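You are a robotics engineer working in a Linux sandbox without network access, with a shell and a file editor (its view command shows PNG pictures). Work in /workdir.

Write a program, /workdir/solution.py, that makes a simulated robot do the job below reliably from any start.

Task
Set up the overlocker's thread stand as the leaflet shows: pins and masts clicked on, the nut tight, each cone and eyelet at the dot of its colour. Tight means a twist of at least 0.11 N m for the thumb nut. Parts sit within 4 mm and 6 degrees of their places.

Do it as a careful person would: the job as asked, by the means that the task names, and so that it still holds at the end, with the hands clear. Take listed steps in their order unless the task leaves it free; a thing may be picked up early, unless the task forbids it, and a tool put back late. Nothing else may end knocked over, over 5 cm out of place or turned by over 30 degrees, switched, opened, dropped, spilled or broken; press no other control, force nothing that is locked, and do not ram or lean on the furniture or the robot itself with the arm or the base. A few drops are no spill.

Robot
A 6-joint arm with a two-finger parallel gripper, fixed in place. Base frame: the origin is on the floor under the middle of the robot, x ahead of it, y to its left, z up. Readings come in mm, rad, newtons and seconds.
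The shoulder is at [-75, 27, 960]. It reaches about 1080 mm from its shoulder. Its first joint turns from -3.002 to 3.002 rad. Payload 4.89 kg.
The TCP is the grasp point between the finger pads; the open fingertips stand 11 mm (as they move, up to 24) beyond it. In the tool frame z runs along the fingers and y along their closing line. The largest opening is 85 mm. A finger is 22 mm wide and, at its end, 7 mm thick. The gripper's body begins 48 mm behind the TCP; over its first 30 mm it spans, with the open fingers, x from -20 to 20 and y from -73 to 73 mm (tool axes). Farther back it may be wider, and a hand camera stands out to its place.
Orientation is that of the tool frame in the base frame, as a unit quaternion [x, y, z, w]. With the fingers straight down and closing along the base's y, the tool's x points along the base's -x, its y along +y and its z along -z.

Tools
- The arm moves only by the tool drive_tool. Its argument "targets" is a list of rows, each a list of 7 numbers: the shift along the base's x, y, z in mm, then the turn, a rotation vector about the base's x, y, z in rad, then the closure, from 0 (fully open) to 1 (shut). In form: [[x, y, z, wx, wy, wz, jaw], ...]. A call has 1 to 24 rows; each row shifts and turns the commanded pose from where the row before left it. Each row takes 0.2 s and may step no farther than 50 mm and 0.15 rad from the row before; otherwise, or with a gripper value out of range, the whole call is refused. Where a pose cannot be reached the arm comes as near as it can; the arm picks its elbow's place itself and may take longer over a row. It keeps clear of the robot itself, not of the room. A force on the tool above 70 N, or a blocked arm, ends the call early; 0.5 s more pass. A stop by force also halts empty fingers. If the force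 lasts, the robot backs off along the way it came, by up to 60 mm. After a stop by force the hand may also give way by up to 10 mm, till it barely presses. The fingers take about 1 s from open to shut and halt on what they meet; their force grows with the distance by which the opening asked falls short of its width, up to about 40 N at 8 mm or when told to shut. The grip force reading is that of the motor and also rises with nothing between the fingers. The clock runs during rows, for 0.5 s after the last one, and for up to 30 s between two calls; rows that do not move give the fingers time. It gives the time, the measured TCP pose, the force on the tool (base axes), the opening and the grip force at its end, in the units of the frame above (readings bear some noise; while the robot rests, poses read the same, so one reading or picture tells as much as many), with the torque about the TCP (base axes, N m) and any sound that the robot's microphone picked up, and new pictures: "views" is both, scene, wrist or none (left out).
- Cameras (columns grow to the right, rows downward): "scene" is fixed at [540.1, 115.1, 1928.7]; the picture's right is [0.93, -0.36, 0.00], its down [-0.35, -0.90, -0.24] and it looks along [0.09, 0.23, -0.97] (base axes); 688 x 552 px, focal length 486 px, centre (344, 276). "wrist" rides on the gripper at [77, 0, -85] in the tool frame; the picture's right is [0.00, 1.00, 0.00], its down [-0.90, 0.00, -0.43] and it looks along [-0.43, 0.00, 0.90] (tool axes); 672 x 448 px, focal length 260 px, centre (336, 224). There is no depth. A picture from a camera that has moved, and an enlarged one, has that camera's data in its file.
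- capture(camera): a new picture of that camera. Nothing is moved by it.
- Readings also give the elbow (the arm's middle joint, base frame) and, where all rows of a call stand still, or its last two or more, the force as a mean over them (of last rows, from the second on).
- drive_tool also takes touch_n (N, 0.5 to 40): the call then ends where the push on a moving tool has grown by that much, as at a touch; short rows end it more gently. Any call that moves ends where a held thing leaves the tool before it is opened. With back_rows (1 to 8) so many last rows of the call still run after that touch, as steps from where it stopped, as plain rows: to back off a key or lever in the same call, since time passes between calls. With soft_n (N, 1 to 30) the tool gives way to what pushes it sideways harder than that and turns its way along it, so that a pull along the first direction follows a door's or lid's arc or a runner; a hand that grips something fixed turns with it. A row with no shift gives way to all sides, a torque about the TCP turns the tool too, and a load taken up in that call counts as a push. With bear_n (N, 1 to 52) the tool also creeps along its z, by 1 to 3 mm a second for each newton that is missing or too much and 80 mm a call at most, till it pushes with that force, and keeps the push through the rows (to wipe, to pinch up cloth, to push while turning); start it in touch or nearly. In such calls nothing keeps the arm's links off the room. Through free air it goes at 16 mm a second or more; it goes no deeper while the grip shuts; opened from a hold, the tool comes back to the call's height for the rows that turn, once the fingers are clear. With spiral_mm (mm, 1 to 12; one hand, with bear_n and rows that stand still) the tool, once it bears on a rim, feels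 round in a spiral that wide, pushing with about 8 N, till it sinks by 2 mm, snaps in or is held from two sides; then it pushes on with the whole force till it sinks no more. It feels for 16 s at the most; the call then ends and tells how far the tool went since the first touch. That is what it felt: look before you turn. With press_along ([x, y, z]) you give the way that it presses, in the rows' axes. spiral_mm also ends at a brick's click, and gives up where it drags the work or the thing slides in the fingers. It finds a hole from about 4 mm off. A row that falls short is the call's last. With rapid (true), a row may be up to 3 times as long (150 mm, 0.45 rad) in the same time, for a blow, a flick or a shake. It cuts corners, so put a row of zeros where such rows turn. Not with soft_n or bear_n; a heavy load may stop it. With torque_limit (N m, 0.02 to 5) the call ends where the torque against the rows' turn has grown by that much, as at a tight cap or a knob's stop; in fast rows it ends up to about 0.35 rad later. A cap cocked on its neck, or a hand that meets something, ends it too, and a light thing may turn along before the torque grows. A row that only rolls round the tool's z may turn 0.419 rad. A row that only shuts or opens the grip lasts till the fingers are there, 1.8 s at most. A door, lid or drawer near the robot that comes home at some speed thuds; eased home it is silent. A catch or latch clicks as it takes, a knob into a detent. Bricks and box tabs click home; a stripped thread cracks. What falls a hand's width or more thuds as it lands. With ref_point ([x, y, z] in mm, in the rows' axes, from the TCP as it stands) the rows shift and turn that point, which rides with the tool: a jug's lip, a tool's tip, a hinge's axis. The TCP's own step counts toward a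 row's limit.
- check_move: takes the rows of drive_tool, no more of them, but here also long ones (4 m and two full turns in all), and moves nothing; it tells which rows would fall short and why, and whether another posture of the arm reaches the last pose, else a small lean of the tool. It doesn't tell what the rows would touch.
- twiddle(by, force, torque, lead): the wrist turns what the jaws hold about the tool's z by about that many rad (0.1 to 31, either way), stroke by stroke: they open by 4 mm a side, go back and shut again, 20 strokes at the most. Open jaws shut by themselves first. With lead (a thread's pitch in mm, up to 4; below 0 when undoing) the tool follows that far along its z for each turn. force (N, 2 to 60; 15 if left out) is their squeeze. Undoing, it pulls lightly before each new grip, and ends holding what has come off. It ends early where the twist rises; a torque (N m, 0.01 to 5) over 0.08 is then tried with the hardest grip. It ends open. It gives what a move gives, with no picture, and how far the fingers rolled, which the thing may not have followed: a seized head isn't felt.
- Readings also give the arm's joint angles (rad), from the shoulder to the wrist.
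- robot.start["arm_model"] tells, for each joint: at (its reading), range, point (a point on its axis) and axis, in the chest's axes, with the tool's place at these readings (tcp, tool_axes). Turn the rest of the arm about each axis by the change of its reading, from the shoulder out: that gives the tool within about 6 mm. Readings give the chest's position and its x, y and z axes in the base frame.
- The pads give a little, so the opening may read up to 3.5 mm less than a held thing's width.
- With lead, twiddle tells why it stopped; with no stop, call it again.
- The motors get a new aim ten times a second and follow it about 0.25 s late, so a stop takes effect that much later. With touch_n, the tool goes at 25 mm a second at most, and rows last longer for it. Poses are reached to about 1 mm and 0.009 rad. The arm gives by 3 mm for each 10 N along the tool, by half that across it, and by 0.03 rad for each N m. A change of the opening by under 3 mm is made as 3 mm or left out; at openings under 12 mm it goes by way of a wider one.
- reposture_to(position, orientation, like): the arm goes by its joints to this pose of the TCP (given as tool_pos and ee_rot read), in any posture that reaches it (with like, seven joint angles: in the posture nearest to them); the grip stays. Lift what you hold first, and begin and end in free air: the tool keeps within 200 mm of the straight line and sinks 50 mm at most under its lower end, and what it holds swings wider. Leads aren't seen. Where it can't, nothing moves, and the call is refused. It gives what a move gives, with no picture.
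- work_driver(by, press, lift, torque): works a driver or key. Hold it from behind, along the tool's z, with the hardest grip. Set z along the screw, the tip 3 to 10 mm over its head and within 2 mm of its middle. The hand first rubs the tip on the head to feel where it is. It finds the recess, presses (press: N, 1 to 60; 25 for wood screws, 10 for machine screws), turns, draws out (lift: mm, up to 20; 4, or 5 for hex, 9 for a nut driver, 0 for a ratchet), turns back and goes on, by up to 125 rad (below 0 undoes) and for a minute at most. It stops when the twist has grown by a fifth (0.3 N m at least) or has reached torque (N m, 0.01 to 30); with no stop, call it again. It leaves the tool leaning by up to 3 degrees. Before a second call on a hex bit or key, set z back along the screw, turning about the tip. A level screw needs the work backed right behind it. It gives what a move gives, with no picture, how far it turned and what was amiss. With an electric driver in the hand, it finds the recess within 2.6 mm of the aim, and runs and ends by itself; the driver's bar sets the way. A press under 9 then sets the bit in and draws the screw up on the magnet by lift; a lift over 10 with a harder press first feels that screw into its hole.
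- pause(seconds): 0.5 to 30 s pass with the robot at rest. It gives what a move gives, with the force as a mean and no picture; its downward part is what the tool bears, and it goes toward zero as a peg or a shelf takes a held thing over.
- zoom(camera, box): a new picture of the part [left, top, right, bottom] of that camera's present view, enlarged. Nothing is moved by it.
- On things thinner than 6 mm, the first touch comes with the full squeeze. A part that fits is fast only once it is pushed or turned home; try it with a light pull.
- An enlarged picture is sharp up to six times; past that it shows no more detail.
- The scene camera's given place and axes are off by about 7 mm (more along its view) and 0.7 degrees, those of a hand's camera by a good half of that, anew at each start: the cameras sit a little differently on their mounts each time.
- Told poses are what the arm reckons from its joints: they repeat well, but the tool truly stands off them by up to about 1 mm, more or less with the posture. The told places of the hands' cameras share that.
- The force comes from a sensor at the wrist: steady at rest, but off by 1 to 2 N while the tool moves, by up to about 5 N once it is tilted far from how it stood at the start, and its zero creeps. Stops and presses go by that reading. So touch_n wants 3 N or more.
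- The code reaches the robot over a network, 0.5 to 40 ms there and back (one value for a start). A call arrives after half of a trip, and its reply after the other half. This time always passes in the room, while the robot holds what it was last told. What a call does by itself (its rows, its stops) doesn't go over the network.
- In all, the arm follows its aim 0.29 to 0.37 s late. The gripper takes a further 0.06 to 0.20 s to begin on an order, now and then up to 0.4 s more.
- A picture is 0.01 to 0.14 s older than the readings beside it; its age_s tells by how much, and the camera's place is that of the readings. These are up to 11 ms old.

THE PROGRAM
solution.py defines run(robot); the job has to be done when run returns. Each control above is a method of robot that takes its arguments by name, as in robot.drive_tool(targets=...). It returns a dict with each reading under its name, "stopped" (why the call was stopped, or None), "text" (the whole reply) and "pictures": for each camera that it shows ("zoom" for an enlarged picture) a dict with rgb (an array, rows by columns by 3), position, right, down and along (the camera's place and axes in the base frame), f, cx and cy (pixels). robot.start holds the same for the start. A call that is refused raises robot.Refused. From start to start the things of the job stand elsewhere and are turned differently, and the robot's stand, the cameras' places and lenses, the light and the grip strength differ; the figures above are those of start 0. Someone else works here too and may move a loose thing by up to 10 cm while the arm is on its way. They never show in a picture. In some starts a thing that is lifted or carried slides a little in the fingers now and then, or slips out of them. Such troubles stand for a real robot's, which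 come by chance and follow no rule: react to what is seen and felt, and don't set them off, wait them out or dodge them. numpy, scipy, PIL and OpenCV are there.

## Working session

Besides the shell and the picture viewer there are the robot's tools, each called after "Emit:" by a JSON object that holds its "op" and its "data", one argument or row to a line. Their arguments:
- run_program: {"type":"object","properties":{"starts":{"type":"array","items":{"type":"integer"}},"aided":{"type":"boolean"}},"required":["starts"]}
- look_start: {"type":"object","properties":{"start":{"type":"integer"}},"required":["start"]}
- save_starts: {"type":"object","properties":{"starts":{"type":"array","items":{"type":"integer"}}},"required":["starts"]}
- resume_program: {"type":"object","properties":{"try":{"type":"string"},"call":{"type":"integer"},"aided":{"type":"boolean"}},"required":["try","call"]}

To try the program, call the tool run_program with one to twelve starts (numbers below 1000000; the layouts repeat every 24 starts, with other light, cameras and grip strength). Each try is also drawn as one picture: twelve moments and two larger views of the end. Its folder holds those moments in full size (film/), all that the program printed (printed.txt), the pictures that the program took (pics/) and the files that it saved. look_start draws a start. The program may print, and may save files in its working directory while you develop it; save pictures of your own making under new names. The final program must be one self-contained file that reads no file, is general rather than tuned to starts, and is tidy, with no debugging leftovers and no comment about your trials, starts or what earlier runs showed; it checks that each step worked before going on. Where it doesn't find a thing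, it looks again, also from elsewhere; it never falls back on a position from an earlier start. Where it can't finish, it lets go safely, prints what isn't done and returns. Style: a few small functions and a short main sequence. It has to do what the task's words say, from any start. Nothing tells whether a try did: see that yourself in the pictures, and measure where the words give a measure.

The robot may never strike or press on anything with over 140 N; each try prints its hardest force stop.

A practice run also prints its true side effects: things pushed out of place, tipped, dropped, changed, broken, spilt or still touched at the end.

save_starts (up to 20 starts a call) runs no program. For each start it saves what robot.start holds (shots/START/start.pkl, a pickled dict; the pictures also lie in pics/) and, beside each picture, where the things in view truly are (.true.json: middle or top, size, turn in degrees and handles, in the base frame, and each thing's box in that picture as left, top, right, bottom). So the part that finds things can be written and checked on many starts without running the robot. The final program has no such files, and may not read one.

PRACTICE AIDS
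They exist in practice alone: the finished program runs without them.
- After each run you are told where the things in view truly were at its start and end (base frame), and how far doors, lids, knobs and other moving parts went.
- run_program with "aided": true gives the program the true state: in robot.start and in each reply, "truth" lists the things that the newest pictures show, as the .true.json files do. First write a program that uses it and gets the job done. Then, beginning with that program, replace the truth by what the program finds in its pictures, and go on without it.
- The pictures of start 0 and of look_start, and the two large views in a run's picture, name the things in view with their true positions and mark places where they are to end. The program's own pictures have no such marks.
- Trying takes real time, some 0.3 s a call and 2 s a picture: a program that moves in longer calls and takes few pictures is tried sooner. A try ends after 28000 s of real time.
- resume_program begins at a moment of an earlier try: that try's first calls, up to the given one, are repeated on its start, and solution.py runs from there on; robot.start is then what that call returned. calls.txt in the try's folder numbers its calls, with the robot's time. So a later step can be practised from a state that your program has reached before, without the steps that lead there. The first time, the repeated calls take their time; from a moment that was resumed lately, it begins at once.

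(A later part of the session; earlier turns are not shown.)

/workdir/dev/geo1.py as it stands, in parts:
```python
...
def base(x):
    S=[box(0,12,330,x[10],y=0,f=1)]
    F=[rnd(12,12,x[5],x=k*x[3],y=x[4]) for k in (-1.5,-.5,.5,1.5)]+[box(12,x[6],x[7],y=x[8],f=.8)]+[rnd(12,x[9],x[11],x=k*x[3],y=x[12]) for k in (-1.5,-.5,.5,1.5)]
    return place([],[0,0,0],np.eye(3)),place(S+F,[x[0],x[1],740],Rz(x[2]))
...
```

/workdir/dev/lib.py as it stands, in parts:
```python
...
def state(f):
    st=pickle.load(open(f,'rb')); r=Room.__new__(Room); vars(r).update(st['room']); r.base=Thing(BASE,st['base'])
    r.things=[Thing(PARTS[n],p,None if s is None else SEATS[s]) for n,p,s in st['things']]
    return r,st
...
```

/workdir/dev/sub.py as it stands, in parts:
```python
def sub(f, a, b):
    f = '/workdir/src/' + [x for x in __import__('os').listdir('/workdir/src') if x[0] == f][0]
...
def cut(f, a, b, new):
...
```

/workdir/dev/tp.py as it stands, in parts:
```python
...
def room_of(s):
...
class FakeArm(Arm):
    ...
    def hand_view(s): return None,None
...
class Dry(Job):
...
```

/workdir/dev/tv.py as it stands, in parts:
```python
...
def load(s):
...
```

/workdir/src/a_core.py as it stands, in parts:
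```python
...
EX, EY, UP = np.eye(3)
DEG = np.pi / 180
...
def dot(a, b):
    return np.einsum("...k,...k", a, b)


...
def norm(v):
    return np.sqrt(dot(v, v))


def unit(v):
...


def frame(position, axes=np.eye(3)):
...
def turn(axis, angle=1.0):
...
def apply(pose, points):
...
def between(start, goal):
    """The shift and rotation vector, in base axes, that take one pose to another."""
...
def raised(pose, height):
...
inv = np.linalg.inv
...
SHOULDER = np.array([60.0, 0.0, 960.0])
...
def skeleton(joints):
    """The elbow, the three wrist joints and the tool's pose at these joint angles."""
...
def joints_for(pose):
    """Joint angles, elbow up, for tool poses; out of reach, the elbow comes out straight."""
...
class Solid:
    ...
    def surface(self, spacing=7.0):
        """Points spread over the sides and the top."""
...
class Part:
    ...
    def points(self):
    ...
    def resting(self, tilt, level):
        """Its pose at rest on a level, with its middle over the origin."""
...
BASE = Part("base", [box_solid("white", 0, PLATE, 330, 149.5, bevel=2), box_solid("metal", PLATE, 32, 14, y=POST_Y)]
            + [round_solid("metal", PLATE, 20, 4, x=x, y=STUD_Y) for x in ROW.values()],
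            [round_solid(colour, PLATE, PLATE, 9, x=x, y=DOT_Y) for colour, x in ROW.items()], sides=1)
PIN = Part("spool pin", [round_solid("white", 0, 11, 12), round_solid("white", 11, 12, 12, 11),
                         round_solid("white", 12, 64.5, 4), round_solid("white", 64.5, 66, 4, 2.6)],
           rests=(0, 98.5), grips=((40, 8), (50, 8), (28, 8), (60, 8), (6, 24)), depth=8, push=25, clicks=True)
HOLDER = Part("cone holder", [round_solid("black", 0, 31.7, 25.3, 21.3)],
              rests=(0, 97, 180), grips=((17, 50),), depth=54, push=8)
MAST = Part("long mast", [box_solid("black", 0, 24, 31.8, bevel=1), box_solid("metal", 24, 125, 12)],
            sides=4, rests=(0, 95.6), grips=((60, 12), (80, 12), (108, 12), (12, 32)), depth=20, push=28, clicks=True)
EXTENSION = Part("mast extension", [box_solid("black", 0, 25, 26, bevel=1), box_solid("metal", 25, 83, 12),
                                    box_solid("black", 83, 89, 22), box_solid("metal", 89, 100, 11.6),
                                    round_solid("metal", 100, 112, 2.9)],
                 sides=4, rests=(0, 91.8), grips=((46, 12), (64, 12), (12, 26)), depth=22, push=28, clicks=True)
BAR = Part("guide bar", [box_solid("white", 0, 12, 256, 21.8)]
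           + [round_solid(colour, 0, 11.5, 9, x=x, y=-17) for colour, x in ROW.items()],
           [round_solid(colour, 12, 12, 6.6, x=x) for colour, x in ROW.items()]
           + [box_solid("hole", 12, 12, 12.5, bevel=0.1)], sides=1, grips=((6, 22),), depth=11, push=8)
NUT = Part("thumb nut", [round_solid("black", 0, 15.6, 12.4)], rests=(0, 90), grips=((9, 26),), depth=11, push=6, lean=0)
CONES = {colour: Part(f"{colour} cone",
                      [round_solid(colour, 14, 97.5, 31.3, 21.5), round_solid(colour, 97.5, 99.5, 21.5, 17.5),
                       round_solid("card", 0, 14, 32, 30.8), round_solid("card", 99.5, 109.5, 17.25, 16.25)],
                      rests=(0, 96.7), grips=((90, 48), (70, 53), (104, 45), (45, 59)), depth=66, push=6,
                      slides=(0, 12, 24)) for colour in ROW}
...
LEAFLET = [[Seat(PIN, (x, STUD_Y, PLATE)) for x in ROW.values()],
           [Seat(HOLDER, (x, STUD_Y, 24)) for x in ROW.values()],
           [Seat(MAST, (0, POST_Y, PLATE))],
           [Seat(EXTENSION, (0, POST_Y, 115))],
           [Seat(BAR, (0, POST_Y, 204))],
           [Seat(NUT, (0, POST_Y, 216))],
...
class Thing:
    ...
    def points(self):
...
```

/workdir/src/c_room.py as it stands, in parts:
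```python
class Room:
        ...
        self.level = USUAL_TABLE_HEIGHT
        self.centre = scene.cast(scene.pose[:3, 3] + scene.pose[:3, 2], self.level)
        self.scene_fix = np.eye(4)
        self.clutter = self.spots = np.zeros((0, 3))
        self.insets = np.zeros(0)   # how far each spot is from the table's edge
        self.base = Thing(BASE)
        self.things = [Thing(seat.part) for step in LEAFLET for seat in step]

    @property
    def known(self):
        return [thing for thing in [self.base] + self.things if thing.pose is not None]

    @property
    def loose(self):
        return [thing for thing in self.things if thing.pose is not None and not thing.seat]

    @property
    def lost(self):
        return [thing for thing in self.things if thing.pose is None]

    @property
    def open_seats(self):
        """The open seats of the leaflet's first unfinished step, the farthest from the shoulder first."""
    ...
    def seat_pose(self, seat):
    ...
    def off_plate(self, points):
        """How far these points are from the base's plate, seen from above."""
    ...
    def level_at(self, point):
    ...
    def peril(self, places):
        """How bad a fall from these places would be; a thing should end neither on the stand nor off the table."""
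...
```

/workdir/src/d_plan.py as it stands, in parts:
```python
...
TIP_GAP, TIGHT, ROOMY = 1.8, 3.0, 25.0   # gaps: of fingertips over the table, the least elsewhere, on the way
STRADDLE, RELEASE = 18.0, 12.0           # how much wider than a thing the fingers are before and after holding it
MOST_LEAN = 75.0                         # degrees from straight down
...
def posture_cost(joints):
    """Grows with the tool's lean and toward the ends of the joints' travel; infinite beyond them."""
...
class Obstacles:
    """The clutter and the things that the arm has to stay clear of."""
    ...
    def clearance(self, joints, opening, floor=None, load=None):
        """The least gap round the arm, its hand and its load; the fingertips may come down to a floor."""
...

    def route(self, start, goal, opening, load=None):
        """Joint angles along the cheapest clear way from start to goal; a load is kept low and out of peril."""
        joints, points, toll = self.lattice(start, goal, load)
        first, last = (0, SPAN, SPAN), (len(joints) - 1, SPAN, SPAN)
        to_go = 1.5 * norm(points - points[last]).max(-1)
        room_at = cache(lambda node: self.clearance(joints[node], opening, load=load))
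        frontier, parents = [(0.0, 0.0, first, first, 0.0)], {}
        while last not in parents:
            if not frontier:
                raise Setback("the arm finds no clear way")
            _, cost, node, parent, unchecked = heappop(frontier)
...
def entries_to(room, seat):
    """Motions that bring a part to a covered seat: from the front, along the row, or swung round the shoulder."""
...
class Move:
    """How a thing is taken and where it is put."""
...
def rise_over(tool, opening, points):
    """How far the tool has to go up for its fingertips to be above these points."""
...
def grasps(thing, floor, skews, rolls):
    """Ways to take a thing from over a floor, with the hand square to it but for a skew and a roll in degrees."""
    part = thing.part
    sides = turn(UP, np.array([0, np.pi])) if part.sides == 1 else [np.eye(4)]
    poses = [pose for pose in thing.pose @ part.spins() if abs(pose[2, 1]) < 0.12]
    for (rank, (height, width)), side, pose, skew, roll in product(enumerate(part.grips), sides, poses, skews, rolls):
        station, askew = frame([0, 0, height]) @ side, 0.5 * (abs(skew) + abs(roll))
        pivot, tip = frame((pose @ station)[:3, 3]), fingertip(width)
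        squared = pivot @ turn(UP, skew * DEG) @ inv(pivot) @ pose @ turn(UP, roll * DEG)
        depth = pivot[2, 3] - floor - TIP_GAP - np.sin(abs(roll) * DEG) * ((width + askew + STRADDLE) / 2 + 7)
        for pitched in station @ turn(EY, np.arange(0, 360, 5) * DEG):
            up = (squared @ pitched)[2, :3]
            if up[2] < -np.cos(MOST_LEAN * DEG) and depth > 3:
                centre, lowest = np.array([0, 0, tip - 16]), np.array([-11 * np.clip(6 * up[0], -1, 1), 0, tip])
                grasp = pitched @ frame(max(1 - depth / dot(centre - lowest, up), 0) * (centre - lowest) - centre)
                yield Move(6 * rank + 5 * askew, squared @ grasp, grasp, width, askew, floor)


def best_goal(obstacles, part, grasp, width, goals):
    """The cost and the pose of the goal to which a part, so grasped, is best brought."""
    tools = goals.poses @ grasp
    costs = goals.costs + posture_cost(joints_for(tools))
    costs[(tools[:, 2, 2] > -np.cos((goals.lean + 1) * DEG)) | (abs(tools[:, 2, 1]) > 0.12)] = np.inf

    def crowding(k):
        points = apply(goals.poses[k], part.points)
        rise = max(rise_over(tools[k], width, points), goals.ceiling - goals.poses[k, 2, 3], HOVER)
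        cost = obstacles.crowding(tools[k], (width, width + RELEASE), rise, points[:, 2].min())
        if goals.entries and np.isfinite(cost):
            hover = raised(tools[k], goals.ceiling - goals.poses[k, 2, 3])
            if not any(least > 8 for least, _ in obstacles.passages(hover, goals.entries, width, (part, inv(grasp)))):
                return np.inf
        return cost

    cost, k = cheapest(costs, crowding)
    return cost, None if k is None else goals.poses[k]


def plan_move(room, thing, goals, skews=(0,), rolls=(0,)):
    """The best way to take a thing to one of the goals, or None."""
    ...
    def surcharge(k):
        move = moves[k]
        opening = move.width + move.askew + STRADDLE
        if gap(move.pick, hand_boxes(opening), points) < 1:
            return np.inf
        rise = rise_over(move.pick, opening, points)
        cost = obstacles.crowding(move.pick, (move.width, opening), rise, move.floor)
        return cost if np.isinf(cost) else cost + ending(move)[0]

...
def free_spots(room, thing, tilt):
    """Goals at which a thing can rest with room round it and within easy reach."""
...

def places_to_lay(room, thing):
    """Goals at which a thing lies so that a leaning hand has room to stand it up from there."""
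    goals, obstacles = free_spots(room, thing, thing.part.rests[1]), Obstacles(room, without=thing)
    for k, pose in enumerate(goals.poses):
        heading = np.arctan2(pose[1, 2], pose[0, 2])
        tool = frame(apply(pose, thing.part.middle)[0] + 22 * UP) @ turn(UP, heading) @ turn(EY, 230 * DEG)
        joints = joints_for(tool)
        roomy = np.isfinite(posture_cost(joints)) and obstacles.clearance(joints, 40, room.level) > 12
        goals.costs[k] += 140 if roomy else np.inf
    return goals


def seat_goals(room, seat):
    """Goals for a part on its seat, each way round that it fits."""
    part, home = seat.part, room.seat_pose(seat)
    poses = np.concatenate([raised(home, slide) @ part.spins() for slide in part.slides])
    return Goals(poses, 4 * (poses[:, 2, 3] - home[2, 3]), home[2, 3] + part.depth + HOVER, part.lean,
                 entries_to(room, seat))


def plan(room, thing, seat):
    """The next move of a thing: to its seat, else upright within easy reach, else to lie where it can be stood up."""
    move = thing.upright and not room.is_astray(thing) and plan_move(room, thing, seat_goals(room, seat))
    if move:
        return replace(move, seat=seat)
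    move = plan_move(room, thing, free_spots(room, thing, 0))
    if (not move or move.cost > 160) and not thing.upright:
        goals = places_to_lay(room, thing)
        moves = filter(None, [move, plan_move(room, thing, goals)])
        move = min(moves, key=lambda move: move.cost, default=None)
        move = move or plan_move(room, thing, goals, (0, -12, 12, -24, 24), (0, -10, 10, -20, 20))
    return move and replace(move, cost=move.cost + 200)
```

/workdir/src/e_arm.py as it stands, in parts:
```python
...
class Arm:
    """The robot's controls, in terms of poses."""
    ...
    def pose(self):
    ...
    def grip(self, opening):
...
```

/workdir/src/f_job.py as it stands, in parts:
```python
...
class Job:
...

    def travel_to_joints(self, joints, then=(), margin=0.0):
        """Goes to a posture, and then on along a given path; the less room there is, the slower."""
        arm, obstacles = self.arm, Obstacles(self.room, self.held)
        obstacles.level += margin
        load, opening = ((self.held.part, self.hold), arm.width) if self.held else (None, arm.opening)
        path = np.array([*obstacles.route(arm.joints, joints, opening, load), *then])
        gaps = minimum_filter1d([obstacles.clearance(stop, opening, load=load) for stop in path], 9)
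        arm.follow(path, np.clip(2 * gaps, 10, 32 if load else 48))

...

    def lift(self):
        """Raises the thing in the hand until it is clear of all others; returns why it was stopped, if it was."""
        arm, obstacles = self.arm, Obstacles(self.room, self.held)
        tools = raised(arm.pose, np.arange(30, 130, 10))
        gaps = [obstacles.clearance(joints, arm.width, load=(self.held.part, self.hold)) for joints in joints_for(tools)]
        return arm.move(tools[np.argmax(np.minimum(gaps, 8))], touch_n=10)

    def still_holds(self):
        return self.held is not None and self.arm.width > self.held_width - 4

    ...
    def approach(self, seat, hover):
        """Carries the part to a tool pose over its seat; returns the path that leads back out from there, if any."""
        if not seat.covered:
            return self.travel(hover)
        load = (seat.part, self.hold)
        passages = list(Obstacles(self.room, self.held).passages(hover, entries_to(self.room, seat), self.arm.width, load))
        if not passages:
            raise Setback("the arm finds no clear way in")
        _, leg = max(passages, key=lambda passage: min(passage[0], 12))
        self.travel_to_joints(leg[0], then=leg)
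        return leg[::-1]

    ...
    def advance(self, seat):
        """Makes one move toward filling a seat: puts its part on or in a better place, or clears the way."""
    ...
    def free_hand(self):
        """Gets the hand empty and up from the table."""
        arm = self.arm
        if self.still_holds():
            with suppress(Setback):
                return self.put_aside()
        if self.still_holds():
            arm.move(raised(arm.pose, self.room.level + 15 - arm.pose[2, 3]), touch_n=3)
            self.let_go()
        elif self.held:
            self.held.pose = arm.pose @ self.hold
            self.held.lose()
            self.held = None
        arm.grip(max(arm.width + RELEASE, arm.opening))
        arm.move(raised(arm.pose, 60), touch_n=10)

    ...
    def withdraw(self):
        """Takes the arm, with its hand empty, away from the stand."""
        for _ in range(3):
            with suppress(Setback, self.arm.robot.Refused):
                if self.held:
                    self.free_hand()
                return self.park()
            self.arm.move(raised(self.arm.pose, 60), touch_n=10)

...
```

```bash
cd /workdir && sed -n 1,75p src/b_vision.py | sed -n 38,110p; sed -n 75,112p src/b_vision.py; cat build.py dev/hooks.py dev/inject.py dev/sub.py dev/lib.py dev/tp.py; nproc; ls runs
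```

```text
    return np.dstack([(red + green + blue) / 3, red - blue, green - (red + blue) / 2])


def colour_features(rgb, blur):
    return opposed(np.log(blurred(rgb, blur) + 4))


def gradients(features, blur):
    """Colour gradients along x and y, scaled so that a faint but true edge measures about 1."""
    return [cv2.Sobel(features * np.float32([1, 2.5, 2.5]), -1, *order, scale=blur * 5) for order in ((1, 0), (0, 1))]


def edge_directions(gx, gy):
    """Cosine and sine of twice the angle of each edge, fading to nothing where the edge is weak."""
    return np.dstack([dot(gx, gx) - dot(gy, gy), 2 * dot(gx, gy)]) / (dot(gx, gx) + dot(gy, gy) + 1)[..., None]


@dataclass(eq=False)
class View:
    """A picture with its camera, and a mask of the pixels that something hides."""
    rgb: np.ndarray
    hidden: np.ndarray
    pose: np.ndarray
    f: float
    centre: np.ndarray

    @classmethod
    def of(cls, picture):
        axes = np.array([picture[name] for name in ("right", "down", "along")]).T
        return cls(picture["rgb"], np.zeros(picture["rgb"].shape[:2], np.uint8), frame(picture["position"], axes),
                   picture["f"], np.array([picture["cx"], picture["cy"]]) - 0.5)

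    @cached_property
    def slopes(self):
        light = blurred(self.rgb, 5).mean(-1, keepdims=True) + 4
        return [slope / light for slope in gradients(opposed(blurred(self.rgb, 0.9)), 0.9)]

    def local(self, points):
    def local(self, points):
        return (points - self.pose[:3, 3]) @ self.pose[:3, :3]

    def project(self, points):
        local = self.local(points)
        return self.f * local[..., :2] / np.maximum(local[..., 2:], 1) + self.centre

    def shows(self, pixels):
        inside = ((pixels > 3) & (pixels < np.array(self.hidden.shape[::-1]) - 4)).all(-1)
        return inside & (sample(self.hidden, pixels.reshape(-1, *pixels.shape[-2:])) == 0).reshape(inside.shape)

    def scale(self, point):
        """Pixels for each mm at this point."""
        return self.f / max(self.local(point)[2], 30)

    def cast(self, points, level):
        """Where the rays through these points meet a level."""
        rays = points - self.pose[:3, 3]
        return self.pose[:3, 3] + rays * (level - self.pose[2, 3]) / np.minimum(rays[..., 2:], -1e-3)

    def without(self, shapes):
        """The same view, with what these convex shapes cover marked as hidden."""
        cover = np.zeros_like(self.hidden)
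        for corners in shapes:
            if self.local(corners)[:, 2].min() > 5:
                fill(cover, self.project(corners))
        return replace(self, hidden=self.hidden | grown(cover, 3))

    def around(self, points, margin):
        pixels, size = self.project(points), np.array(self.hidden.shape[::-1])
        low = np.clip(pixels.min(0) - margin, 0, size - 16).astype(int)
        high = np.clip(pixels.max(0) + margin, low + 16, size).astype(int)
        window = np.s_[low[1]:high[1], low[0]:high[0]]
        return replace(self, rgb=self.rgb[window], hidden=self.hidden[window], centre=self.centre - low)


def outline(view, part, pose):
    """Visible points of the part's outline (part frame), their normals in the picture and their weights."""
"""build.py final | dev [stop N] [resume TRY CALL] [extra FILE]"""
import sys, glob, base64, zlib, re
a = sys.argv[1:]
s = ''.join(open(f).read() for f in sorted(glob.glob('/workdir/src/*.py')))
if a[0] == 'final':
    s = ''.join(l for l in s.splitlines(True) if '#DEV' not in l).replace('RESTORE(job) or ', '')
else:
    stop = a[a.index('stop') + 1] if 'stop' in a else None
    state, c0 = '', 0
    if 'resume' in a:
        t, c0 = a[a.index('resume') + 1:][:2]
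        state = base64.b64encode(zlib.compress(open(f'/workdir/runs/{t}/state{c0}.pkl', 'rb').read())).decode()
    s += f"\nMAX_SETBACKS = {a[a.index(chr(115)+chr(98)) + 1] if chr(115)+chr(98) in a else 3}"
    s += f'\nSTOP_AFTER = {stop}\nCALL0 = {c0}\nSTATE = "{state}"\n' + open('/workdir/dev/hooks.py').read()
    if 'extra' in a: s += open(a[a.index('extra') + 1]).read()
open('/workdir/solution.py', 'w').write(s)
compile(s, 'solution.py', 'exec'); print(len(s.splitlines()), 'lines')


# ---- development hooks
import pickle, base64, time, traceback, zlib
np.set_printoptions(precision=2, suppress=True, linewidth=220)
_D = dict(calls=0, truth=[], t0=time.time(), n=0)
_PARTS = {p.name: p for p in [BASE, PIN, HOLDER, MAST, EXTENSION, BAR, NUT, *CONES.values()]}
_SEATS = [s for step in LEAFLET for s in step]
def TRUTH(thing):
    if not _D['truth']: return ''
    t = min(_D['truth'], key=lambda t: norm(np.array(t['centre']) - thing.middle))
    return f"| true {t['name']} {np.array(t['centre']) - thing.middle} yaw {t['yaw']} tilt {t.get('tilt')} z {t.get('foot_top_z')}"
def CHECKPOINT(job):
    r = job.room
    st = dict(room={k: v for k, v in vars(r).items() if k not in ('things', 'base')}, base=r.base.pose, mount=job.arm.mount, opening=job.arm.opening,
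              things=[(t.part.name, t.pose, _SEATS.index(t.seat) if t.seat else None) for t in r.things], reading={k: v for k, v in job.arm.reading.items() if k != 'pictures'})
    pickle.dump(st, open(f"state{_D['calls']}.pkl", 'wb'))
    print(f"@call {_D['calls']} clock {job.arm.reading['clock']} real {time.time() - _D['t0']:.0f} cpu {time.process_time():.0f}")
    if STOP_AFTER is not None:
        _D['n'] += 1
        if _D['n'] > STOP_AFTER: raise SystemExit
def RESTORE(job):
    if not STATE: return False
    st = pickle.loads(zlib.decompress(base64.b64decode(STATE))); r = job.room
    vars(r).update(st['room']); r.base.pose = st['base']; job.arm.mount = st['mount']; job.arm.opening = st['opening']; job.arm.reading = st['reading']
    for t, (n, p, s) in zip(r.things, st['things']): t.pose, t.seat = p, None if s is None else _SEATS[s]
    _D['calls'] = CALL0
    return True
class _Spy:
    def __init__(s, robot):
        s.robot, s.Refused, s.start = robot, robot.Refused, robot.start
        if STATE: s.start = dict(s.start, pictures=dict(scene=dict(rgb=np.full((40, 40, 3), 99, np.uint8), position=[0, 0, 2000], right=[1, 0, 0], down=[0, -1, 0], along=[0, 0, -1], f=1, cx=1, cy=1)))
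    def __getattr__(s, name):
        def call(**kw):
            r = getattr(s.robot, name)(**kw); _D['calls'] += 1; _D['last'] = r.get('text')
            if r.get('pictures') and 'truth' in r: _D['truth'] = r['truth']
            if r.get('stopped') and 'touch_n' not in kw and 'bear_n' not in kw or r.get('heard') not in (None, 'snap'): print('   !', _D['calls'], name, r['stopped'], r.get('heard'))
            return r
        return call
_run = run
def run(robot):
    try: _run(_Spy(robot))
    except SystemExit: pass
    except Exception: print(traceback.format_exc()[-700:], _D.get('last'))
    print(f"end calls {_D['calls']} real {time.time() - _D['t0']:.0f} cpu {time.process_time():.0f}")
_locate = locate
def locate(view, part, pose, pivot, spread, *a, **k):
    out = _locate(view, part, pose, pivot, spread, *a, **k)
    with open('fits.pkl', 'ab') as f:
        pickle.dump(dict(call=_D['calls'], cam=view.pose, hidden=zlib.compress(view.hidden.tobytes(), 1), part=part.name, pose=pose, pivot=pivot, spread=spread, out=out, truth=_D['truth']), f)
    return out
_restore = RESTORE
def RESTORE(job):
    ok = _restore(job)
    if ok: job.room.move_base(job.room.base.pose)
    return ok
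def SETBACK(job):
    _D['s'] = _D.get('s', 0) + 1
    print('   last:', str(_D.get('last'))[:300].replace('\n', ' | '))
    if _D['s'] > MAX_SETBACKS: raise SystemExit
_restore2 = RESTORE
def RESTORE(job):
    ok = _restore2(job); job.has_bearings = ok
    return ok
def _room_state(r):
    return dict(room={k: v for k, v in vars(r).items() if k not in ('things', 'base')}, base=r.base.pose, things=[(t.part.name, t.pose, _SEATS.index(t.seat) if t.seat else None) for t in r.things])
def LOOKED(job, views, target, doubtful):
    print(f"   look round {target} call {_D['calls']}")
    pickle.dump(dict(_room_state(job.room), views=[(np.uint8(v.rgb), v.hidden, v.pose, v.f, v.centre) for v in views], target=target, doubtful=doubtful and job.room.things.index(doubtful), truth=_D['truth']), open(f"look{_D['calls']}.pkl", 'wb'))

# ---- practice only: let go of parts on the last stretch to their seats
P_DROP, REAL_CAP = 0.45, 3400
_approach, _follow, _checkpoint = Job.approach, Arm.follow, CHECKPOINT
def approach(self, seat, hover):
    rng = _D.setdefault('rng', np.random.default_rng(int(abs(self.room.base.pose[0, 3]) * 100)))
    if seat not in _D.setdefault('dropped', []):
        _D['dropped'].append(seat)
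        if rng.random() < P_DROP * (0.6 if seat.part in (PIN, HOLDER) else 1.2): _D['drop'] = rng.uniform(15, 130)
    return _approach(self, seat, hover)
def follow(self, path, strides):
    back = _D.pop('drop', None)
    if back is None: return _follow(self, path, strides)
    p = skeleton(path)[-1][:, :3, 3]; left = np.cumsum(norm(np.diff(p, axis=0))[::-1])[::-1]
    n = max(int((left > back).sum()), 2)
    _follow(self, path[:n], strides[:n])
    self.grip(self.width + 10); self.grip(0)
    print(f"   INJECTED drop {back:.0f} mm before the seat at {self.pose[:3, 3]}")
    raise Setback('injected')
Job.approach, Arm.follow = approach, follow
def CHECKPOINT(job):
    _checkpoint(job)
    if time.time() - _D['t0'] > REAL_CAP: raise SystemExit
def sub(f, a, b):
    f = '/workdir/src/' + [x for x in __import__('os').listdir('/workdir/src') if x[0] == f][0]
    s = open(f).read(); assert s.count(a) == 1, (f, a, s.count(a)); open(f, 'w').write(s.replace(a, b))
def cut(f, a, b, new):
    f = '/workdir/src/' + [x for x in __import__('os').listdir('/workdir/src') if x[0] == f][0]
    s = open(f).read(); assert s.count(a) == 1, (a, s.count(a)); i = s.index(a); j = s.index(b, i + 1) if b else len(s); open(f, 'w').write(s[:i] + new + s[j:])
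import pickle,time,sys,glob,os,json
exec(''.join(open(f).read() for f in sorted(glob.glob('/workdir/src/*.py'))))
np.set_printoptions(precision=2, suppress=True, linewidth=220)
TRUTH=lambda t:''
CHECKPOINT=SETBACK=LOOKED=lambda *j:0
PARTS={p.name:p for p in [BASE,PIN,HOLDER,MAST,EXTENSION,BAR,NUT,*CONES.values()]}
SEATS=[s for st in LEAFLET for s in st]
def pic(f):
    j=json.load(open(f[:-4]+'.json')); j['rgb']=cv2.imread(f)[...,::-1].copy(); return j
def hand(f,mount=np.eye(4),width=85):
    v=View.of(pic(f)); tool=v.pose@inv(CAMERA); v.pose=v.pose@mount
    return v.without(apply(tool,box_corners(hand_boxes(width)))),tool
def state(f):
    st=pickle.load(open(f,'rb')); r=Room.__new__(Room); vars(r).update(st['room']); r.base=Thing(BASE,st['base'])
    r.things=[Thing(PARTS[n],p,None if s is None else SEATS[s]) for n,p,s in st['things']]
    return r,st
def draw(v,items,out,k=3,box=None):
    im=cv2.resize(np.uint8(np.clip(v.rgb,0,255))[...,::-1],None,fx=k,fy=k,interpolation=cv2.INTER_CUBIC)
    allp=[]
    for n,(part,pose) in enumerate(items):
        p=outline(v,part,pose)[0]
        px=(v.project(apply(pose,p))+.5)*k-.5; allp.append(px)
        for x,y in px: cv2.circle(im,(int(x*16),int(y*16)),12,[(255,0,255),(0,255,0),(0,0,255)][n%3],-1,cv2.LINE_AA,4)
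    if box is True:
        p=np.concatenate(allp); lo=np.maximum(p.min(0)-20*k,0).astype(int); hi=(p.max(0)+20*k).astype(int); im=im[lo[1]:hi[1],lo[0]:hi[0]]
    elif box: im=im[box[1]*k:box[3]*k,box[0]*k:box[2]*k]
    cv2.imwrite(out,im)
import zlib
def fits(run):
    out=[]
    ps=[(f,json.load(open(f[:-4]+'.json'))) for f in sorted(glob.glob(f"runs/{run}/pics/*wrist.png"),key=lambda f:int(os.path.basename(f).split("_")[0]))]
    with open(f'runs/{run}/fits.pkl','rb') as f:
        while True:
            try: d=pickle.load(f)
            except EOFError: break
            out.append(d)
    calls=sorted({d['call'] for d in out})
    res=[]; k=0; last=None
    for d in out:
        if d['call']!=last:
            k0=k
            while k<len(ps) and (norm(np.array(ps[k][1]['position'])-d['cam'][:3,3])>8 or norm(np.array(ps[k][1]['along'])-d['cam'][:3,2])>.02): k+=1
            if k==len(ps): k=k0; continue
            cur=k; k+=1; last=d['call']
        v=View.of(pic(ps[cur][0])); d['tool']=v.pose@inv(CAMERA); v.pose=d['cam']; v.hidden=np.frombuffer(zlib.decompress(d['hidden']),np.uint8).reshape(448,672).copy()
        d['view']=v; d['file']=ps[cur][0]; d['part']=PARTS[d['part']]; res.append(d)
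    return res
def look(f):
    r,st=state(f); vs=[View(*v) for v in st['views']]
    return r,vs,st
exec(open('/workdir/dev/lib.py').read())
def room_of(s):
    f=f'dev/room{s}.pkl'
    if not os.path.exists(f):
        L=pickle.load(open(f'runs/007_start{s}/log.pkl','rb')); GT=pickle.load(open('dev/gt7.pkl','rb'))
        full=L[1][1]['pictures']['scene']; t=[r['pictures']['zoom'] for k,r in L if k=='tile']
        big=cv2.resize(full['rgb'],None,fx=2,fy=2); q=[big[y:y+552,x:x+688] for x in (0,688) for y in (0,552)]
        ims=[a['rgb']*(blurred(b,8)+4)/(blurred(a['rgb'],8)+4) for a,b in zip(t,q)]
        v=View.of(dict(t[0],rgb=np.hstack([np.vstack(ims[:2]),np.vstack(ims[2:])]))); v.pose=v.pose@twist(GT[s][0])
        r=Room(View.of(full)); t0=time.time(); g=r.ground(v); r.find_base(g); r.recognise(g); r.map_table(g); print('survey',time.time()-t0)
        pickle.dump((dict((k,x) for k,x in vars(r).items() if k not in('things','base')),r.base.pose,[t.pose for t in r.things]),open(f,'wb'))
    d,b,ps=pickle.load(open(f,'rb')); r=Room.__new__(Room); vars(r).update(d); r.base=Thing(BASE,b)
    r.things=[Thing(seat.part,p) for seat,p in zip([x for st in LEAFLET for x in st],ps)]
    return r
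TRACKS=[]
class FakeArm(Arm):
    def __init__(s): s.j=np.array([1.5,-.08,2.03,1.95,1.57,0]); s.opening=s.w=85.; s.rows=0; s.sounds=''
    joints=property(lambda s:s.j); width=property(lambda s:s.w); pose=property(lambda s:skeleton(s.j)[-1])
    def drive(s,rows,**k): s.rows+=len(rows)
    def follow(s,path,strides):
        j=s.j; s.j=j; p=s.pose
        try: Arm.follow(s,path,strides)
        except Setback: pass
        s.j=path[-1]
        if s.job.held: TRACKS.append(apply(skeleton(path)[-1]@s.job.hold,s.job.held.part.middle)[:,0])
    def hand_view(s): return None,None
    class robot: Refused=KeyError
class Dry(Job):
    def __init__(s,room): s.room=room; s.arm=FakeArm(); s.arm.job=s; s.held=None; s.has_bearings=True; s.missing=set()
    def examine(s,thing): s.arm.opening=85; s.look_at(thing.middle)
    def take(s,thing,m):
        s.arm.opening=m.width+m.askew+STRADDLE; s.travel(raised(m.pick,rise_over(m.pick,s.arm.opening,thing.points)))
        s.held,s.hold,s.arm.w=thing,inv(m.grasp),m.width; s.arm.j=joints_for(raised(m.pick,30))
    def put(s,goal):
        t=s.held; t.pose=goal; s.held=None; tool=goal@inv(s.hold)
        s.arm.opening=s.arm.width+RELEASE; s.arm.j=joints_for(raised(tool,rise_over(tool,s.arm.opening,t.points))); return t
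    def set_down(s,goal): s.travel(raised(goal,25)@inv(s.hold)); s.put(goal)
    def put_on(s,seat,goal):
        w=s.approach(seat,raised(goal,s.room.seat_pose(seat)[2,3]+seat.part.depth+HOVER-goal[2,3])@inv(s.hold)); t=s.put(goal); t.seat=seat; t.pose=s.room.seat_pose(seat)
        if w is not None: s.arm.j=w[-1]
        s.look_at(t.middle)
    def search(s,p): raise Setback('lost')
def SETBACK(j): raise SystemExit
if __name__=='__main__':
  for s in map(int,sys.argv[1:]):
    job=Dry(room_of(s)); t0=time.time(); print('== start',s,len(job.room.clutter),len(job.room.spots)); TRACKS.clear()
    pts=np.concatenate([t.points for t in job.room.known])
    try:
        while job.room.open_seats and job.fill(job.room.open_seats[0]): pass
        job.park()
    except SystemExit: print('FAILED')
    print('time',time.time()-t0,'rows',job.arm.rows)
    im=np.full((900,1000,3),255,np.uint8); c=job.room.base.middle[:2]; P=lambda p:tuple(np.int32((p[:2]-c)*[.8,-.8]+[500,450]).tolist())
    for p in job.room.spots: cv2.circle(im,P(p),2,(200,230,250),-1)
    for p in pts[::2]: cv2.circle(im,P(p),1,(150,150,150),-1)
    for tr in TRACKS:
        for a,b in pairwise(tr): h=np.clip((a[2]-780)/200,0,1); cv2.line(im,P(a),P(b),(int(255*(1-h)),0,int(255*h)),2)
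    cv2.imwrite(f'pics/t{s}.png',im)
2
002_start0
003_start0
004_start0
005_start0
006_start0
007_start1
007_start11
007_start2
007_start3
007_start8
007_start9
008_start0
009_start0
010_start0
011_start0
011_start5
011_start7
012_start0
013_start0
014_start0
015_start0
016_start0
017_start0
018_start0
019_start0
020_start0
021_start0
022_start0
023_start0
024_start1
024_start7
025_start1
025_start3
025_start6
025_start7
026_start0
026_start10
026_start11
026_start2
026_start4
026_start5
026_start8
026_start9
```

```bash
cd /workdir && mkdir -p bak && cp -r src bak/src_026 && cat > /tmp/e1.py <<'EOF'
exec(open('/workdir/dev/sub.py').read())
cut('d', "        for pitched in station @ turn(EY", "\n\ndef best_goal", '''        for pitched in station @ turn(EY, np.arange(0, 360, 5) * DEG):
            up, axis = (squared @ pitched)[2, :3], pitched[2, :3]
            if up[2] < -np.cos(MOST_LEAN * DEG) and depth > 3:
                once_upright = (height - TIP_GAP - 11 * abs(axis[0])) / max(-axis[2], 0.01)
                bite = 16 if thing.upright or axis[2] > -0.25 else np.clip(once_upright, 4, 16)
                centre, lowest = np.array([0, 0, tip - bite]), np.array([-11 * np.clip(6 * up[0], -1, 1), 0, tip])
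                grasp = pitched @ frame(max(1 - depth / dot(centre - lowest, up), 0) * (centre - lowest) - centre)
                yield Move(6 * rank + 5 * askew + 16 - bite, squared @ grasp, grasp, width, askew, floor)
''')
sub('a', "rests=(0, 97, 180), grips=((17, 50),)", "rests=(0, 97, 180), grips=((17, 50), (23, 49))")
sub('a', "grips=((9, 26),)", "grips=((9, 26), (13, 26))")
EOF
python3 /tmp/e1.py && cat > dev/trest.py <<'EOF'
# dry test: every part in every rest pose at several places
exec(open('/workdir/dev/tp.py').read().split("if __name__")[0])
import io, contextlib
names=sys.argv[2].split(',') if len(sys.argv)>2 else None
rng=np.random.default_rng(int(sys.argv[1]))
def prepared(s,name):
    r=room_of(s)
    seats=[x for st in LEAFLET for x in st]
    k=max(i for i,x in enumerate(seats) if x.part.name==name)
    for t,x in list(zip(r.things,seats))[:k]: t.seat=x; t.pose=r.seat_pose(x)
    return r,r.things[k],seats[k]
for part in [PIN,HOLDER,MAST,EXTENSION,NUT,CONES['red'],BAR]:
  if names and part.name.split()[-1] not in names: continue
  for tilt in part.rests:
    res=[]
    for n in range(6):
        s=[1,2,3,8,9,11][n]
        r,t,seat=prepared(s,part.name); near=n%2
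        for _ in range(5000):
            p=(r.base.pose[:3,3]+np.r_[rng.uniform(-220,220,2),0]) if near else r.spots[rng.integers(len(r.spots))]
            t.pose=frame(p*[1,1,0])@turn(UP,rng.uniform(0,7))@part.resting(tilt,r.level_at(p))
            off=r.off_plate(t.points)
            others=np.concatenate([o.points for o in r.known if o not in (t,r.base)]+[apply(r.base.pose,np.concatenate([x.surface() for x in BASE.solids[1:]]))])
            if (off.min()>1 or off.max()==0) and cKDTree(others[:,:2]).query(t.points[:,:2])[0].min()>4 and norm((p-SHOULDER)[:2])<950: break
        job=Dry(r); out=io.StringIO(); t0=time.time(); ok=False; pose0=t.pose
        with contextlib.redirect_stdout(out):
            try:
                for m in range(7):
                    job.advance(seat)
                    if t.seat: ok=True; break
            except Setback as e: print('   setback',e)
        L=out.getvalue().splitlines()
        steps=''.join('S' if 'seat True' in l else 'U' if ' up 1 ' in l else 'L' for l in L if 'plan ' in l)
        res.append(f"{'ok' if ok else 'FAIL'}:{steps}({time.time()-t0:.0f}s)")
        if not ok: print('   ',part.name,tilt,s,'near' if near else '',inv(r.base.pose)@pose0[:,3],'dist',norm((pose0[:3,3]-SHOULDER)[:2]),[l for l in L if 'setback' in l]); pickle.dump((s,part.name,pose0),open(f'/tmp/fail_{part.name.split()[-1]}_{tilt}_{s}.pkl','wb'))
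    print(part.name,tilt,' '.join(res),flush=True)
EOF
(timeout 560 python3 dev/trest.py 1 holder,nut > /tmp/tr1.txt 2>&1 &) ; timeout 560 python3 dev/trest.py 1 pin,mast,extension,cone,bar > /tmp/tr2.txt 2>&1; cat /tmp/tr1.txt /tmp/tr2.txt
```

```text
   found blue cone 0.89 [351.56 772.84 794.75] 1.0 
   found green cone 0.87 [393.48 593.97 794.75] 1.0 
   found red cone 0.83 [540.63 680.46 794.75] 1.0 
   found yellow cone 0.83 [505.98 811.81 794.75] 1.0 
   found guide bar 0.72 [813.22 381.65 746.  ] 1.0 
   found cone holder 0.90 [795.18 -17.   755.85] 1.0 
   found cone holder 0.90 [765.49 270.82 755.85] 1.0 
   found cone holder 0.89 [652.71 334.64 755.85] 1.0 
   found cone holder 0.89 [1022.13   91.28  755.85] 1.0 
   found mast extension 0.83 [947.52 152.58 796.  ] 1.0 
   found long mast 0.77 [845.18 188.86 752.07] -0.1 
   found thumb nut 0.90 [806.5  70.  747.8] 1.0 
   found spool pin 0.85 [405.35 439.96 748.62] -0.1 
   found spool pin 0.85 [351.86 504.37 748.62] -0.1 
   found spool pin 0.85 [555.4  314.44 748.62] -0.1 
   found spool pin 0.80 [272.31 585.29 748.62] -0.1 
survey 24.507542848587036
   found red cone 0.85 [590.48 658.38 794.75] 1.0 
   found blue cone 0.84 [410.24 628.31 794.75] 1.0 
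   found yellow cone 0.84 [500.36 744.21 794.75] 1.0 
   found green cone 0.83 [450.3  538.26 794.75] 1.0 
   found guide bar 0.77 [846.97  -8.75 746.  ] 1.0 
   found cone holder 0.90 [1043.27  174.12  755.85] 1.0 
   found cone holder 0.88 [771.45 -53.71 755.85] 1.0 
   found cone holder 0.88 [747.58 434.33 755.85] 1.0 
   found cone holder 0.87 [645.5  131.44 755.85] 1.0 
   found mast extension 0.82 [889.22 110.97 796.  ] 1.0 
   found long mast 0.78 [904.78 187.27 752.07] -0.1 
   found thumb nut 0.89 [1091.73   44.44  747.8 ] 1.0 
   found spool pin 0.83 [494.71 252.05 748.62] -0.1 
   found spool pin 0.81 [374.18 399.01 748.62] -0.1 
   found spool pin 0.78 [247.79 495.75 748.62] -0.1 
   found spool pin 0.75 [330.18 522.45 748.62] -0.1 
survey 25.326255083084106
cone holder 0 ok:S(4s) ok:S(2s) ok:S(4s) ok:S(3s) ok:S(1s) ok:S(1s)
cone holder 97 ok:US(8s) ok:US(6s) ok:US(7s) ok:LUS(8s) ok:LUS(6s) ok:LUS(11s)
cone holder 180 ok:LUS(12s) ok:LUS(10s) ok:LUS(13s) ok:LUS(15s) ok:LUS(10s) ok:LUS(17s)
thumb nut 0 ok:S(4s) ok:S(4s) ok:S(4s) ok:US(7s) ok:S(4s) ok:S(4s)
thumb nut 90 ok:US(9s) ok:LUS(13s) ok:US(7s) ok:LUS(10s) ok:US(7s) ok:LUS(16s)
   found blue cone 0.89 [351.56 772.84 794.75] 1.0 
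   found green cone 0.87 [393.48 593.97 794.75] 1.0 
   found red cone 0.83 [540.63 680.46 794.75] 1.0 
   found yellow cone 0.83 [505.98 811.81 794.75] 1.0 
   found guide bar 0.72 [813.22 381.65 746.  ] 1.0 
   found cone holder 0.90 [795.18 -17.   755.85] 1.0 
   found cone holder 0.90 [765.49 270.82 755.85] 1.0 
   found cone holder 0.89 [652.71 334.64 755.85] 1.0 
   found cone holder 0.89 [1022.13   91.28  755.85] 1.0 
   found mast extension 0.83 [947.52 152.58 796.  ] 1.0 
   found long mast 0.77 [845.18 188.86 752.07] -0.1 
   found thumb nut 0.90 [806.5  70.  747.8] 1.0 
   found spool pin 0.85 [405.35 439.96 748.62] -0.1 
   found spool pin 0.85 [351.86 504.37 748.62] -0.1 
   found spool pin 0.85 [555.4  314.44 748.62] -0.1 
   found spool pin 0.80 [272.31 585.29 748.62] -0.1 
survey 24.21801209449768
   found red cone 0.85 [590.48 658.38 794.75] 1.0 
   found blue cone 0.84 [410.24 628.31 794.75] 1.0 
   found yellow cone 0.84 [500.36 744.21 794.75] 1.0 
   found green cone 0.83 [450.3  538.26 794.75] 1.0 
   found guide bar 0.77 [846.97  -8.75 746.  ] 1.0 
   found cone holder 0.90 [1043.27  174.12  755.85] 1.0 
   found cone holder 0.88 [771.45 -53.71 755.85] 1.0 
   found cone holder 0.88 [747.58 434.33 755.85] 1.0 
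   found cone holder 0.87 [645.5  131.44 755.85] 1.0 
   found mast extension 0.82 [889.22 110.97 796.  ] 1.0 
   found long mast 0.78 [904.78 187.27 752.07] -0.1 
   found thumb nut 0.89 [1091.73   44.44  747.8 ] 1.0 
   found spool pin 0.83 [494.71 252.05 748.62] -0.1 
   found spool pin 0.81 [374.18 399.01 748.62] -0.1 
   found spool pin 0.78 [247.79 495.75 748.62] -0.1 
   found spool pin 0.75 [330.18 522.45 748.62] -0.1 
survey 25.58507752418518
spool pin 0 ok:S(1s) ok:S(2s) ok:S(3s) ok:S(1s) ok:S(1s) ok:S(1s)
spool pin 98.5 ok:LUS(9s) ok:US(3s) ok:US(9s) ok:LUS(14s) ok:US(4s) ok:LUS(13s)
long mast 0 ok:S(1s) ok:S(1s) ok:S(2s) ok:S(2s) ok:S(4s) ok:S(1s)
long mast 95.6 ok:LUS(5s) ok:US(3s) ok:US(4s) ok:US(8s) ok:US(3s) ok:US(10s)
mast extension 0 ok:S(5s) ok:S(2s) ok:S(3s) ok:S(2s) ok:S(4s) ok:S(4s)
mast extension 91.8 ok:US(8s) ok:LUS(10s) ok:US(6s) ok:US(9s) ok:US(13s) ok:US(13s)
red cone 0 ok:S(14s) ok:S(9s) ok:S(7s) ok:S(6s) ok:S(4s) ok:S(7s)
red cone 96.7 ok:US(18s) ok:US(10s) ok:US(13s) ok:US(12s) ok:US(11s) ok:US(9s)
guide bar 0 ok:S(10s) ok:S(5s) ok:S(4s) ok:S(7s) ok:S(6s) ok:S(8s)
```

```bash
cd /workdir && cat > /tmp/e2.py <<'EOF'
exec(open('/workdir/dev/sub.py').read())
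cut('d', "def places_to_lay(room, thing):", "\n\ndef seat_goals", '''def lies_well(obstacles, part, pose):
    """Tells if a leaning hand has room to stand a part up from where it lies."""
    heading = np.arctan2(pose[1, 2], pose[0, 2])
    joints = joints_for(frame(apply(pose, part.middle)[0] + 22 * UP) @ turn(UP, heading) @ turn(EY, 230 * DEG))
    return pose[2, 2] > -0.5 and posture_cost(joints) < 50 and obstacles.clearance(joints, 40, obstacles.level) > 12


def places_to_lay(room, thing):
    goals, obstacles = free_spots(room, thing, thing.part.rests[1]), Obstacles(room, without=thing)
    goals.costs += [140 if lies_well(obstacles, thing.part, pose) else np.inf for pose in goals.poses]
    return goals
''')
cut('d', "    move = plan_move(room, thing, free_spots(room, thing, 0))\n    if (not move or", None, '''    move = plan_move(room, thing, free_spots(room, thing, 0))
    if not (thing.upright or thing.part is BAR or move and lies_well(Obstacles(room, thing), thing.part, thing.pose)):
        goals = places_to_lay(room, thing)
        move = min(filter(None, [move, plan_move(room, thing, goals)]), key=lambda move: move.cost, default=None)
        move = move or plan_move(room, thing, goals, (0, -12, 12, -24, 24), (0, -10, 10, -20, 20))
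    return move and replace(move, cost=move.cost + 200)
''')
sub('d', '''    def route(self, start, goal, opening, load=None):
        """Joint angles along the cheapest clear way from start to goal; a load is kept low and out of peril."""
''', '''    def ray(self, joints, way, opening, load):
        """Joint angles and gaps along a straight line from a posture, for as far as it is clear."""
        leg = joints_for(frame(np.outer(np.arange(0, 150, 6), way)) @ skeleton(joints)[-1])
        gaps = np.array([self.clearance(stop, opening, load=load) for stop in leg])
        clear = np.isfinite(posture_cost(leg)) & (gaps >= np.minimum(np.maximum.accumulate(gaps), 1.5))
        count = 1 + np.cumprod(clear[1:]).sum()
        return leg[:count], gaps[:count]

    def way_out(self, joints, opening, load):
        """Joint angles along that straight line from a posture on which there is the most room."""
        ways = [unit(np.array(way)) for way in product((-1, 0, 1), (-1, 0, 1), (1, 0)) if any(way)]
        return max((self.ray(joints, way, opening, load) for way in ways), key=lambda ray: ray[1].sum())[0]

    def route(self, start, goal, opening, load=None):
        """Joint angles along a clear way from start to goal, if need be with a straight way out and in."""
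        with suppress(Setback):
            return self.lattice_route(start, goal, opening, load)
        out, back = self.way_out(start, opening, load), self.way_out(goal, opening, load)[::-1]
        return np.concatenate([out, self.lattice_route(out[-1], back[0], opening, load), back])

    def lattice_route(self, start, goal, opening, load):
        """Joint angles along the cheapest clear way over the lattice; a load is kept low and out of peril."""
''')
cut('f', "    def lift(self):", "\n    def still_holds", '''    def lift(self, height=30):
        """Raises the hand by a height and on until it has room, but not into anything; returns why it was stopped."""
        leg, gaps = Obstacles(self.room, self.held).ray(self.arm.joints, UP, *self.bulk)
        tools = skeleton(leg)[-1]
        merit = np.minimum(gaps, 8) + np.minimum(tools[:, 2, 3] - tools[0, 2, 3] - height, 0)
        return self.arm.move(tools[merit.argmax()], touch_n=6)
''')
sub('f', '''    def travel_to_joints(self''', '''    @property
    def bulk(self):
        """The hand's opening and its load."""
        return (self.arm.width, (self.held.part, self.hold)) if self.held else (self.arm.opening, None)

    def travel_to_joints(self''')
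sub('f', "        load, opening = ((self.held.part, self.hold), arm.width) if self.held else (None, arm.opening)\n", "        opening, load = self.bulk\n")
sub('f', '''        arm.grip(max(arm.width + RELEASE, arm.opening))
        arm.move(raised(arm.pose, 60), touch_n=10)''', '''        arm.grip(max(arm.width + RELEASE, arm.opening))
        self.lift(60)''')
sub('f', "            self.arm.move(raised(self.arm.pose, 60), touch_n=10)", "            self.lift(60)")
sub('f', '''        load = (seat.part, self.hold)
        passages = list(Obstacles(self.room, self.held).passages(hover, entries_to(self.room, seat), self.arm.width, load))
''', '''        passages = list(Obstacles(self.room, self.held).passages(hover, entries_to(self.room, seat), *self.bulk))
''')
sub('d', "        rise = rise_over(move.pick, opening, points)\n", "        rise = max(rise_over(move.pick, opening, points), 40)\n")
EOF
python3 /tmp/e2.py && grep -n "Setback\|pop\|INJ\|plan \|@call" runs/026_start2/printed.txt | sed -n '/call 4[0-9][0-9]/,$p' | cut -c1-170 | head -50; ls runs/026_start2/state*
```

```text
259:@call 405 clock 894.1 real 1169 cpu 172
262:   plan mast extension cost 64 w 26 askew 0.0 up 1 seat True lean 35->35 q [ 0.31  0.8   1.86  3.27  1.54 -0.05] -> [ 0.54  0.66  1.67  2.93  1.42 -0.22]
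277:@call 429 clock 938.7 real 1232 cpu 177
279:   plan guide bar cost 34 w 22 askew 0.0 up 1 seat True lean 0->0 q [ 0.1   0.66  1.74  2.4   1.57 -2.  ] -> [ 0.59  0.74  0.99  1.73  1.57 -0.22]
289:@call 446 clock 974.0 real 1281 cpu 184
291:   plan thumb nut cost 237 w 26 askew 0.0 up 1 seat False lean 20->20 q [0.12 1.13 0.87 2.14 1.89 1.14] -> [0.12 0.74 1.76 2.84 1.61 0.11]
296:@call 460 clock 1005.7 real 1311 cpu 186
298:   plan thumb nut cost 7 w 26 askew 0.0 up 1 seat True lean 0->0 q [0.1  0.78 1.5  2.28 1.57 0.1 ] -> [ 0.59  0.74  0.96  1.7   1.57 -0.22]
303:   INJECTED drop 98 mm before the seat at [671.8 485.1 975.3]
304:Setback: injected.
319:@call 488 clock 1067.9 real 1392 cpu 206
321:   plan thumb nut cost 12 w 26 askew 0.0 up 1 seat True lean 0->0 q [0.5  0.92 1.21 2.13 1.57 0.63] -> [ 0.59  0.74  0.96  1.7   1.57 -0.22]
324:Setback: the arm finds no clear way.
326:   ! 498 drive_tool stopped in row 2: the force on the tool changed by as much as was asked; the commanded pose now lies on the row's line, as far along as the tool g
327:Setback: the arm finds no clear way.
329:   ! 506 drive_tool stopped in row 2: the force on the tool changed by as much as was asked; the commanded pose now lies on the row's line, as far along as the tool g
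336:@call 522 clock 1141.8 real 1517 cpu 218
351:   plan thumb nut cost 49 w 26 askew 0.0 up 1 seat True lean 0->0 q [0.5  0.92 1.21 2.13 1.57 0.78] -> [ 0.58  0.77  0.9   1.68  1.57 -0.33]
354:Setback: the thumb nut did not come up.
358:@call 552 clock 1221.2 real 1666 cpu 243
373:   plan thumb nut cost 8 w 26 askew 0.0 up 1 seat True lean 0->0 q [0.33 0.78 1.5  2.28 1.57 0.73] -> [0.55 0.92 0.64 1.56 1.57 0.41]
409:@call 672 clock 1471.8 real 2134 cpu 269
411:   plan yellow cone cost 17 w 48 askew 0.0 up 1 seat True lean 25->25 q [ 0.98  1.28  0.48  2.19  1.54 -0.06] -> [0.78 1.12 0.72 2.12 1.91 0.86]
415:   INJECTED drop 114 mm before the seat at [588.5 696.5 923. ]
416:Setback: injected.
431:@call 701 clock 1564.9 real 2260 cpu 310
445:   plan yellow cone cost 323 w 48 askew 0.0 up 1 seat False lean 27->70 q [0.88 0.87 1.5  2.78 1.8  0.48] -> [0.38 0.78 1.55 1.42 0.6  0.57]
450:@call 723 clock 1650.6 real 2400 cpu 346
452:   plan yellow cone cost 11 w 48 askew 0.0 up 1 seat True lean 20->20 q [ 0.73  0.48  2.    2.82  1.52 -0.13] -> [0.76 1.14 0.64 2.01 1.84 0.86]
461:@call 744 clock 1689.8 real 2456 cpu 351
463:   plan green cone cost 15 w 48 askew 0.0 up 1 seat True lean 20->20 q [0.93 0.68 1.62 2.65 1.62 0.13] -> [0.7  0.89 1.16 2.35 1.76 0.54]
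467:   INJECTED drop 40 mm before the seat at [613.4 624.7 939.8]
468:Setback: injected.
483:@call 772 clock 1772.5 real 2574 cpu 390
497:   plan green cone cost 280 w 48 askew 0.0 up 1 seat False lean 47->50 q [ 1.03  1.07  1.15  2.36  2.38 -1.77] -> [ 0.81  0.73  2.02  3.61  1.39 -0.15]
502:@call 796 clock 1864.9 real 2692 cpu 421
504:   plan green cone cost 15 w 48 askew 0.0 up 1 seat True lean 20->20 q [0.89 0.61 1.75 2.71 1.61 0.1 ] -> [0.7  0.89 1.16 2.35 1.76 0.54]
513:@call 815 clock 1903.3 real 2739 cpu 429
515:   plan red cone cost 15 w 48 askew 0.0 up 1 seat True lean 20->20 q [0.88 1.07 0.85 2.27 1.6  0.09] -> [0.64 0.74 1.46 2.51 1.74 0.48]
524:@call 836 clock 1941.9 real 2785 cpu 435
526:   plan blue cone cost 15 w 48 askew 0.0 up 1 seat True lean 20->20 q [1.19 0.99 1.02 2.35 1.62 0.13] -> [0.58 0.61 1.71 2.63 1.72 0.42]
runs/026_start2/state0.pkl
runs/026_start2/state111.pkl
runs/026_start2/state130.pkl
runs/026_start2/state149.pkl
runs/026_start2/state164.pkl
runs/026_start2/state183.pkl
runs/026_start2/state205.pkl
runs/026_start2/state21.pkl
runs/026_start2/state225.pkl
runs/026_start2/state238.pkl
runs/026_start2/state256.pkl
runs/026_start2/state278.pkl
runs/026_start2/state291.pkl
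runs/026_start2/state305.pkl
runs/026_start2/state338.pkl
runs/026_start2/state34.pkl
runs/026_start2/state357.pkl
runs/026_start2/state391.pkl
runs/026_start2/state405.pkl
runs/026_start2/state429.pkl
runs/026_start2/state446.pkl
runs/026_start2/state460.pkl
runs/026_start2/state488.pkl
runs/026_start2/state522.pkl
runs/026_start2/state552.pkl
runs/026_start2/state63.pkl
runs/026_start2/state672.pkl
runs/026_start2/state701.pkl
runs/026_start2/state723.pkl
runs/026_start2/state744.pkl
runs/026_start2/state77.pkl
runs/026_start2/state772.pkl
runs/026_start2/state796.pkl
runs/026_start2/state815.pkl
runs/026_start2/state836.pkl
runs/026_start2/state98.pkl
```

```bash
cd /workdir && python3 - <<'EOF'
s=open('dev/tp.py').read()
s=s.replace("s.arm.j=joints_for(raised(m.pick,30))","s.arm.j=joints_for(m.pick); s.lift()")
s=s.replace("    def hand_view(s)","    def move(s,*p,**k):\n        Arm.move(s,*p,**k); s.j=joints_for(p[-1])\n    def hand_view(s)")
open('dev/tp.py','w').write(s)
EOF
cat > /tmp/t1.py <<'EOF'
exec(open('/workdir/dev/tp.py').read().split("if __name__")[0])
r,st=state('runs/026_start2/state488.pkl'); job=Dry(r)
nut=[t for t in r.things if t.part is NUT][0]; print(inv(r.base.pose)@nut.pose[:,3])
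_w=Obstacles.way_out
def w(s,*a):
    o=_w(s,*a); print('way out',len(o),between(skeleton(o[0])[-1],skeleton(o[-1])[-1])); return o
Obstacles.way_out=w
_l=Dry.lift
def l(s,*a):
    z=s.arm.pose[2,3]; _l(s,*a); print('lift',s.arm.pose[2,3]-z)
Dry.lift=l
t0=time.time(); job.advance(r.open_seats[0]); print(time.time()-t0)
EOF
python3 /tmp/t1.py
```

```text
[ 11.29 122.47   0.     1.  ]
   plan thumb nut cost 11 w 26 askew 0.0 up 1 seat True lean 0->0 q [0.5  0.92 1.22 2.14 1.57 0.63] -> [ 0.59  0.74  0.96  1.7   1.57 -0.22]
lift 30.000000000000114
   route 20 nodes of 691 least 2 lows [ 30  30  30  30  49 102 156 242 242 242]
3.955371856689453
```

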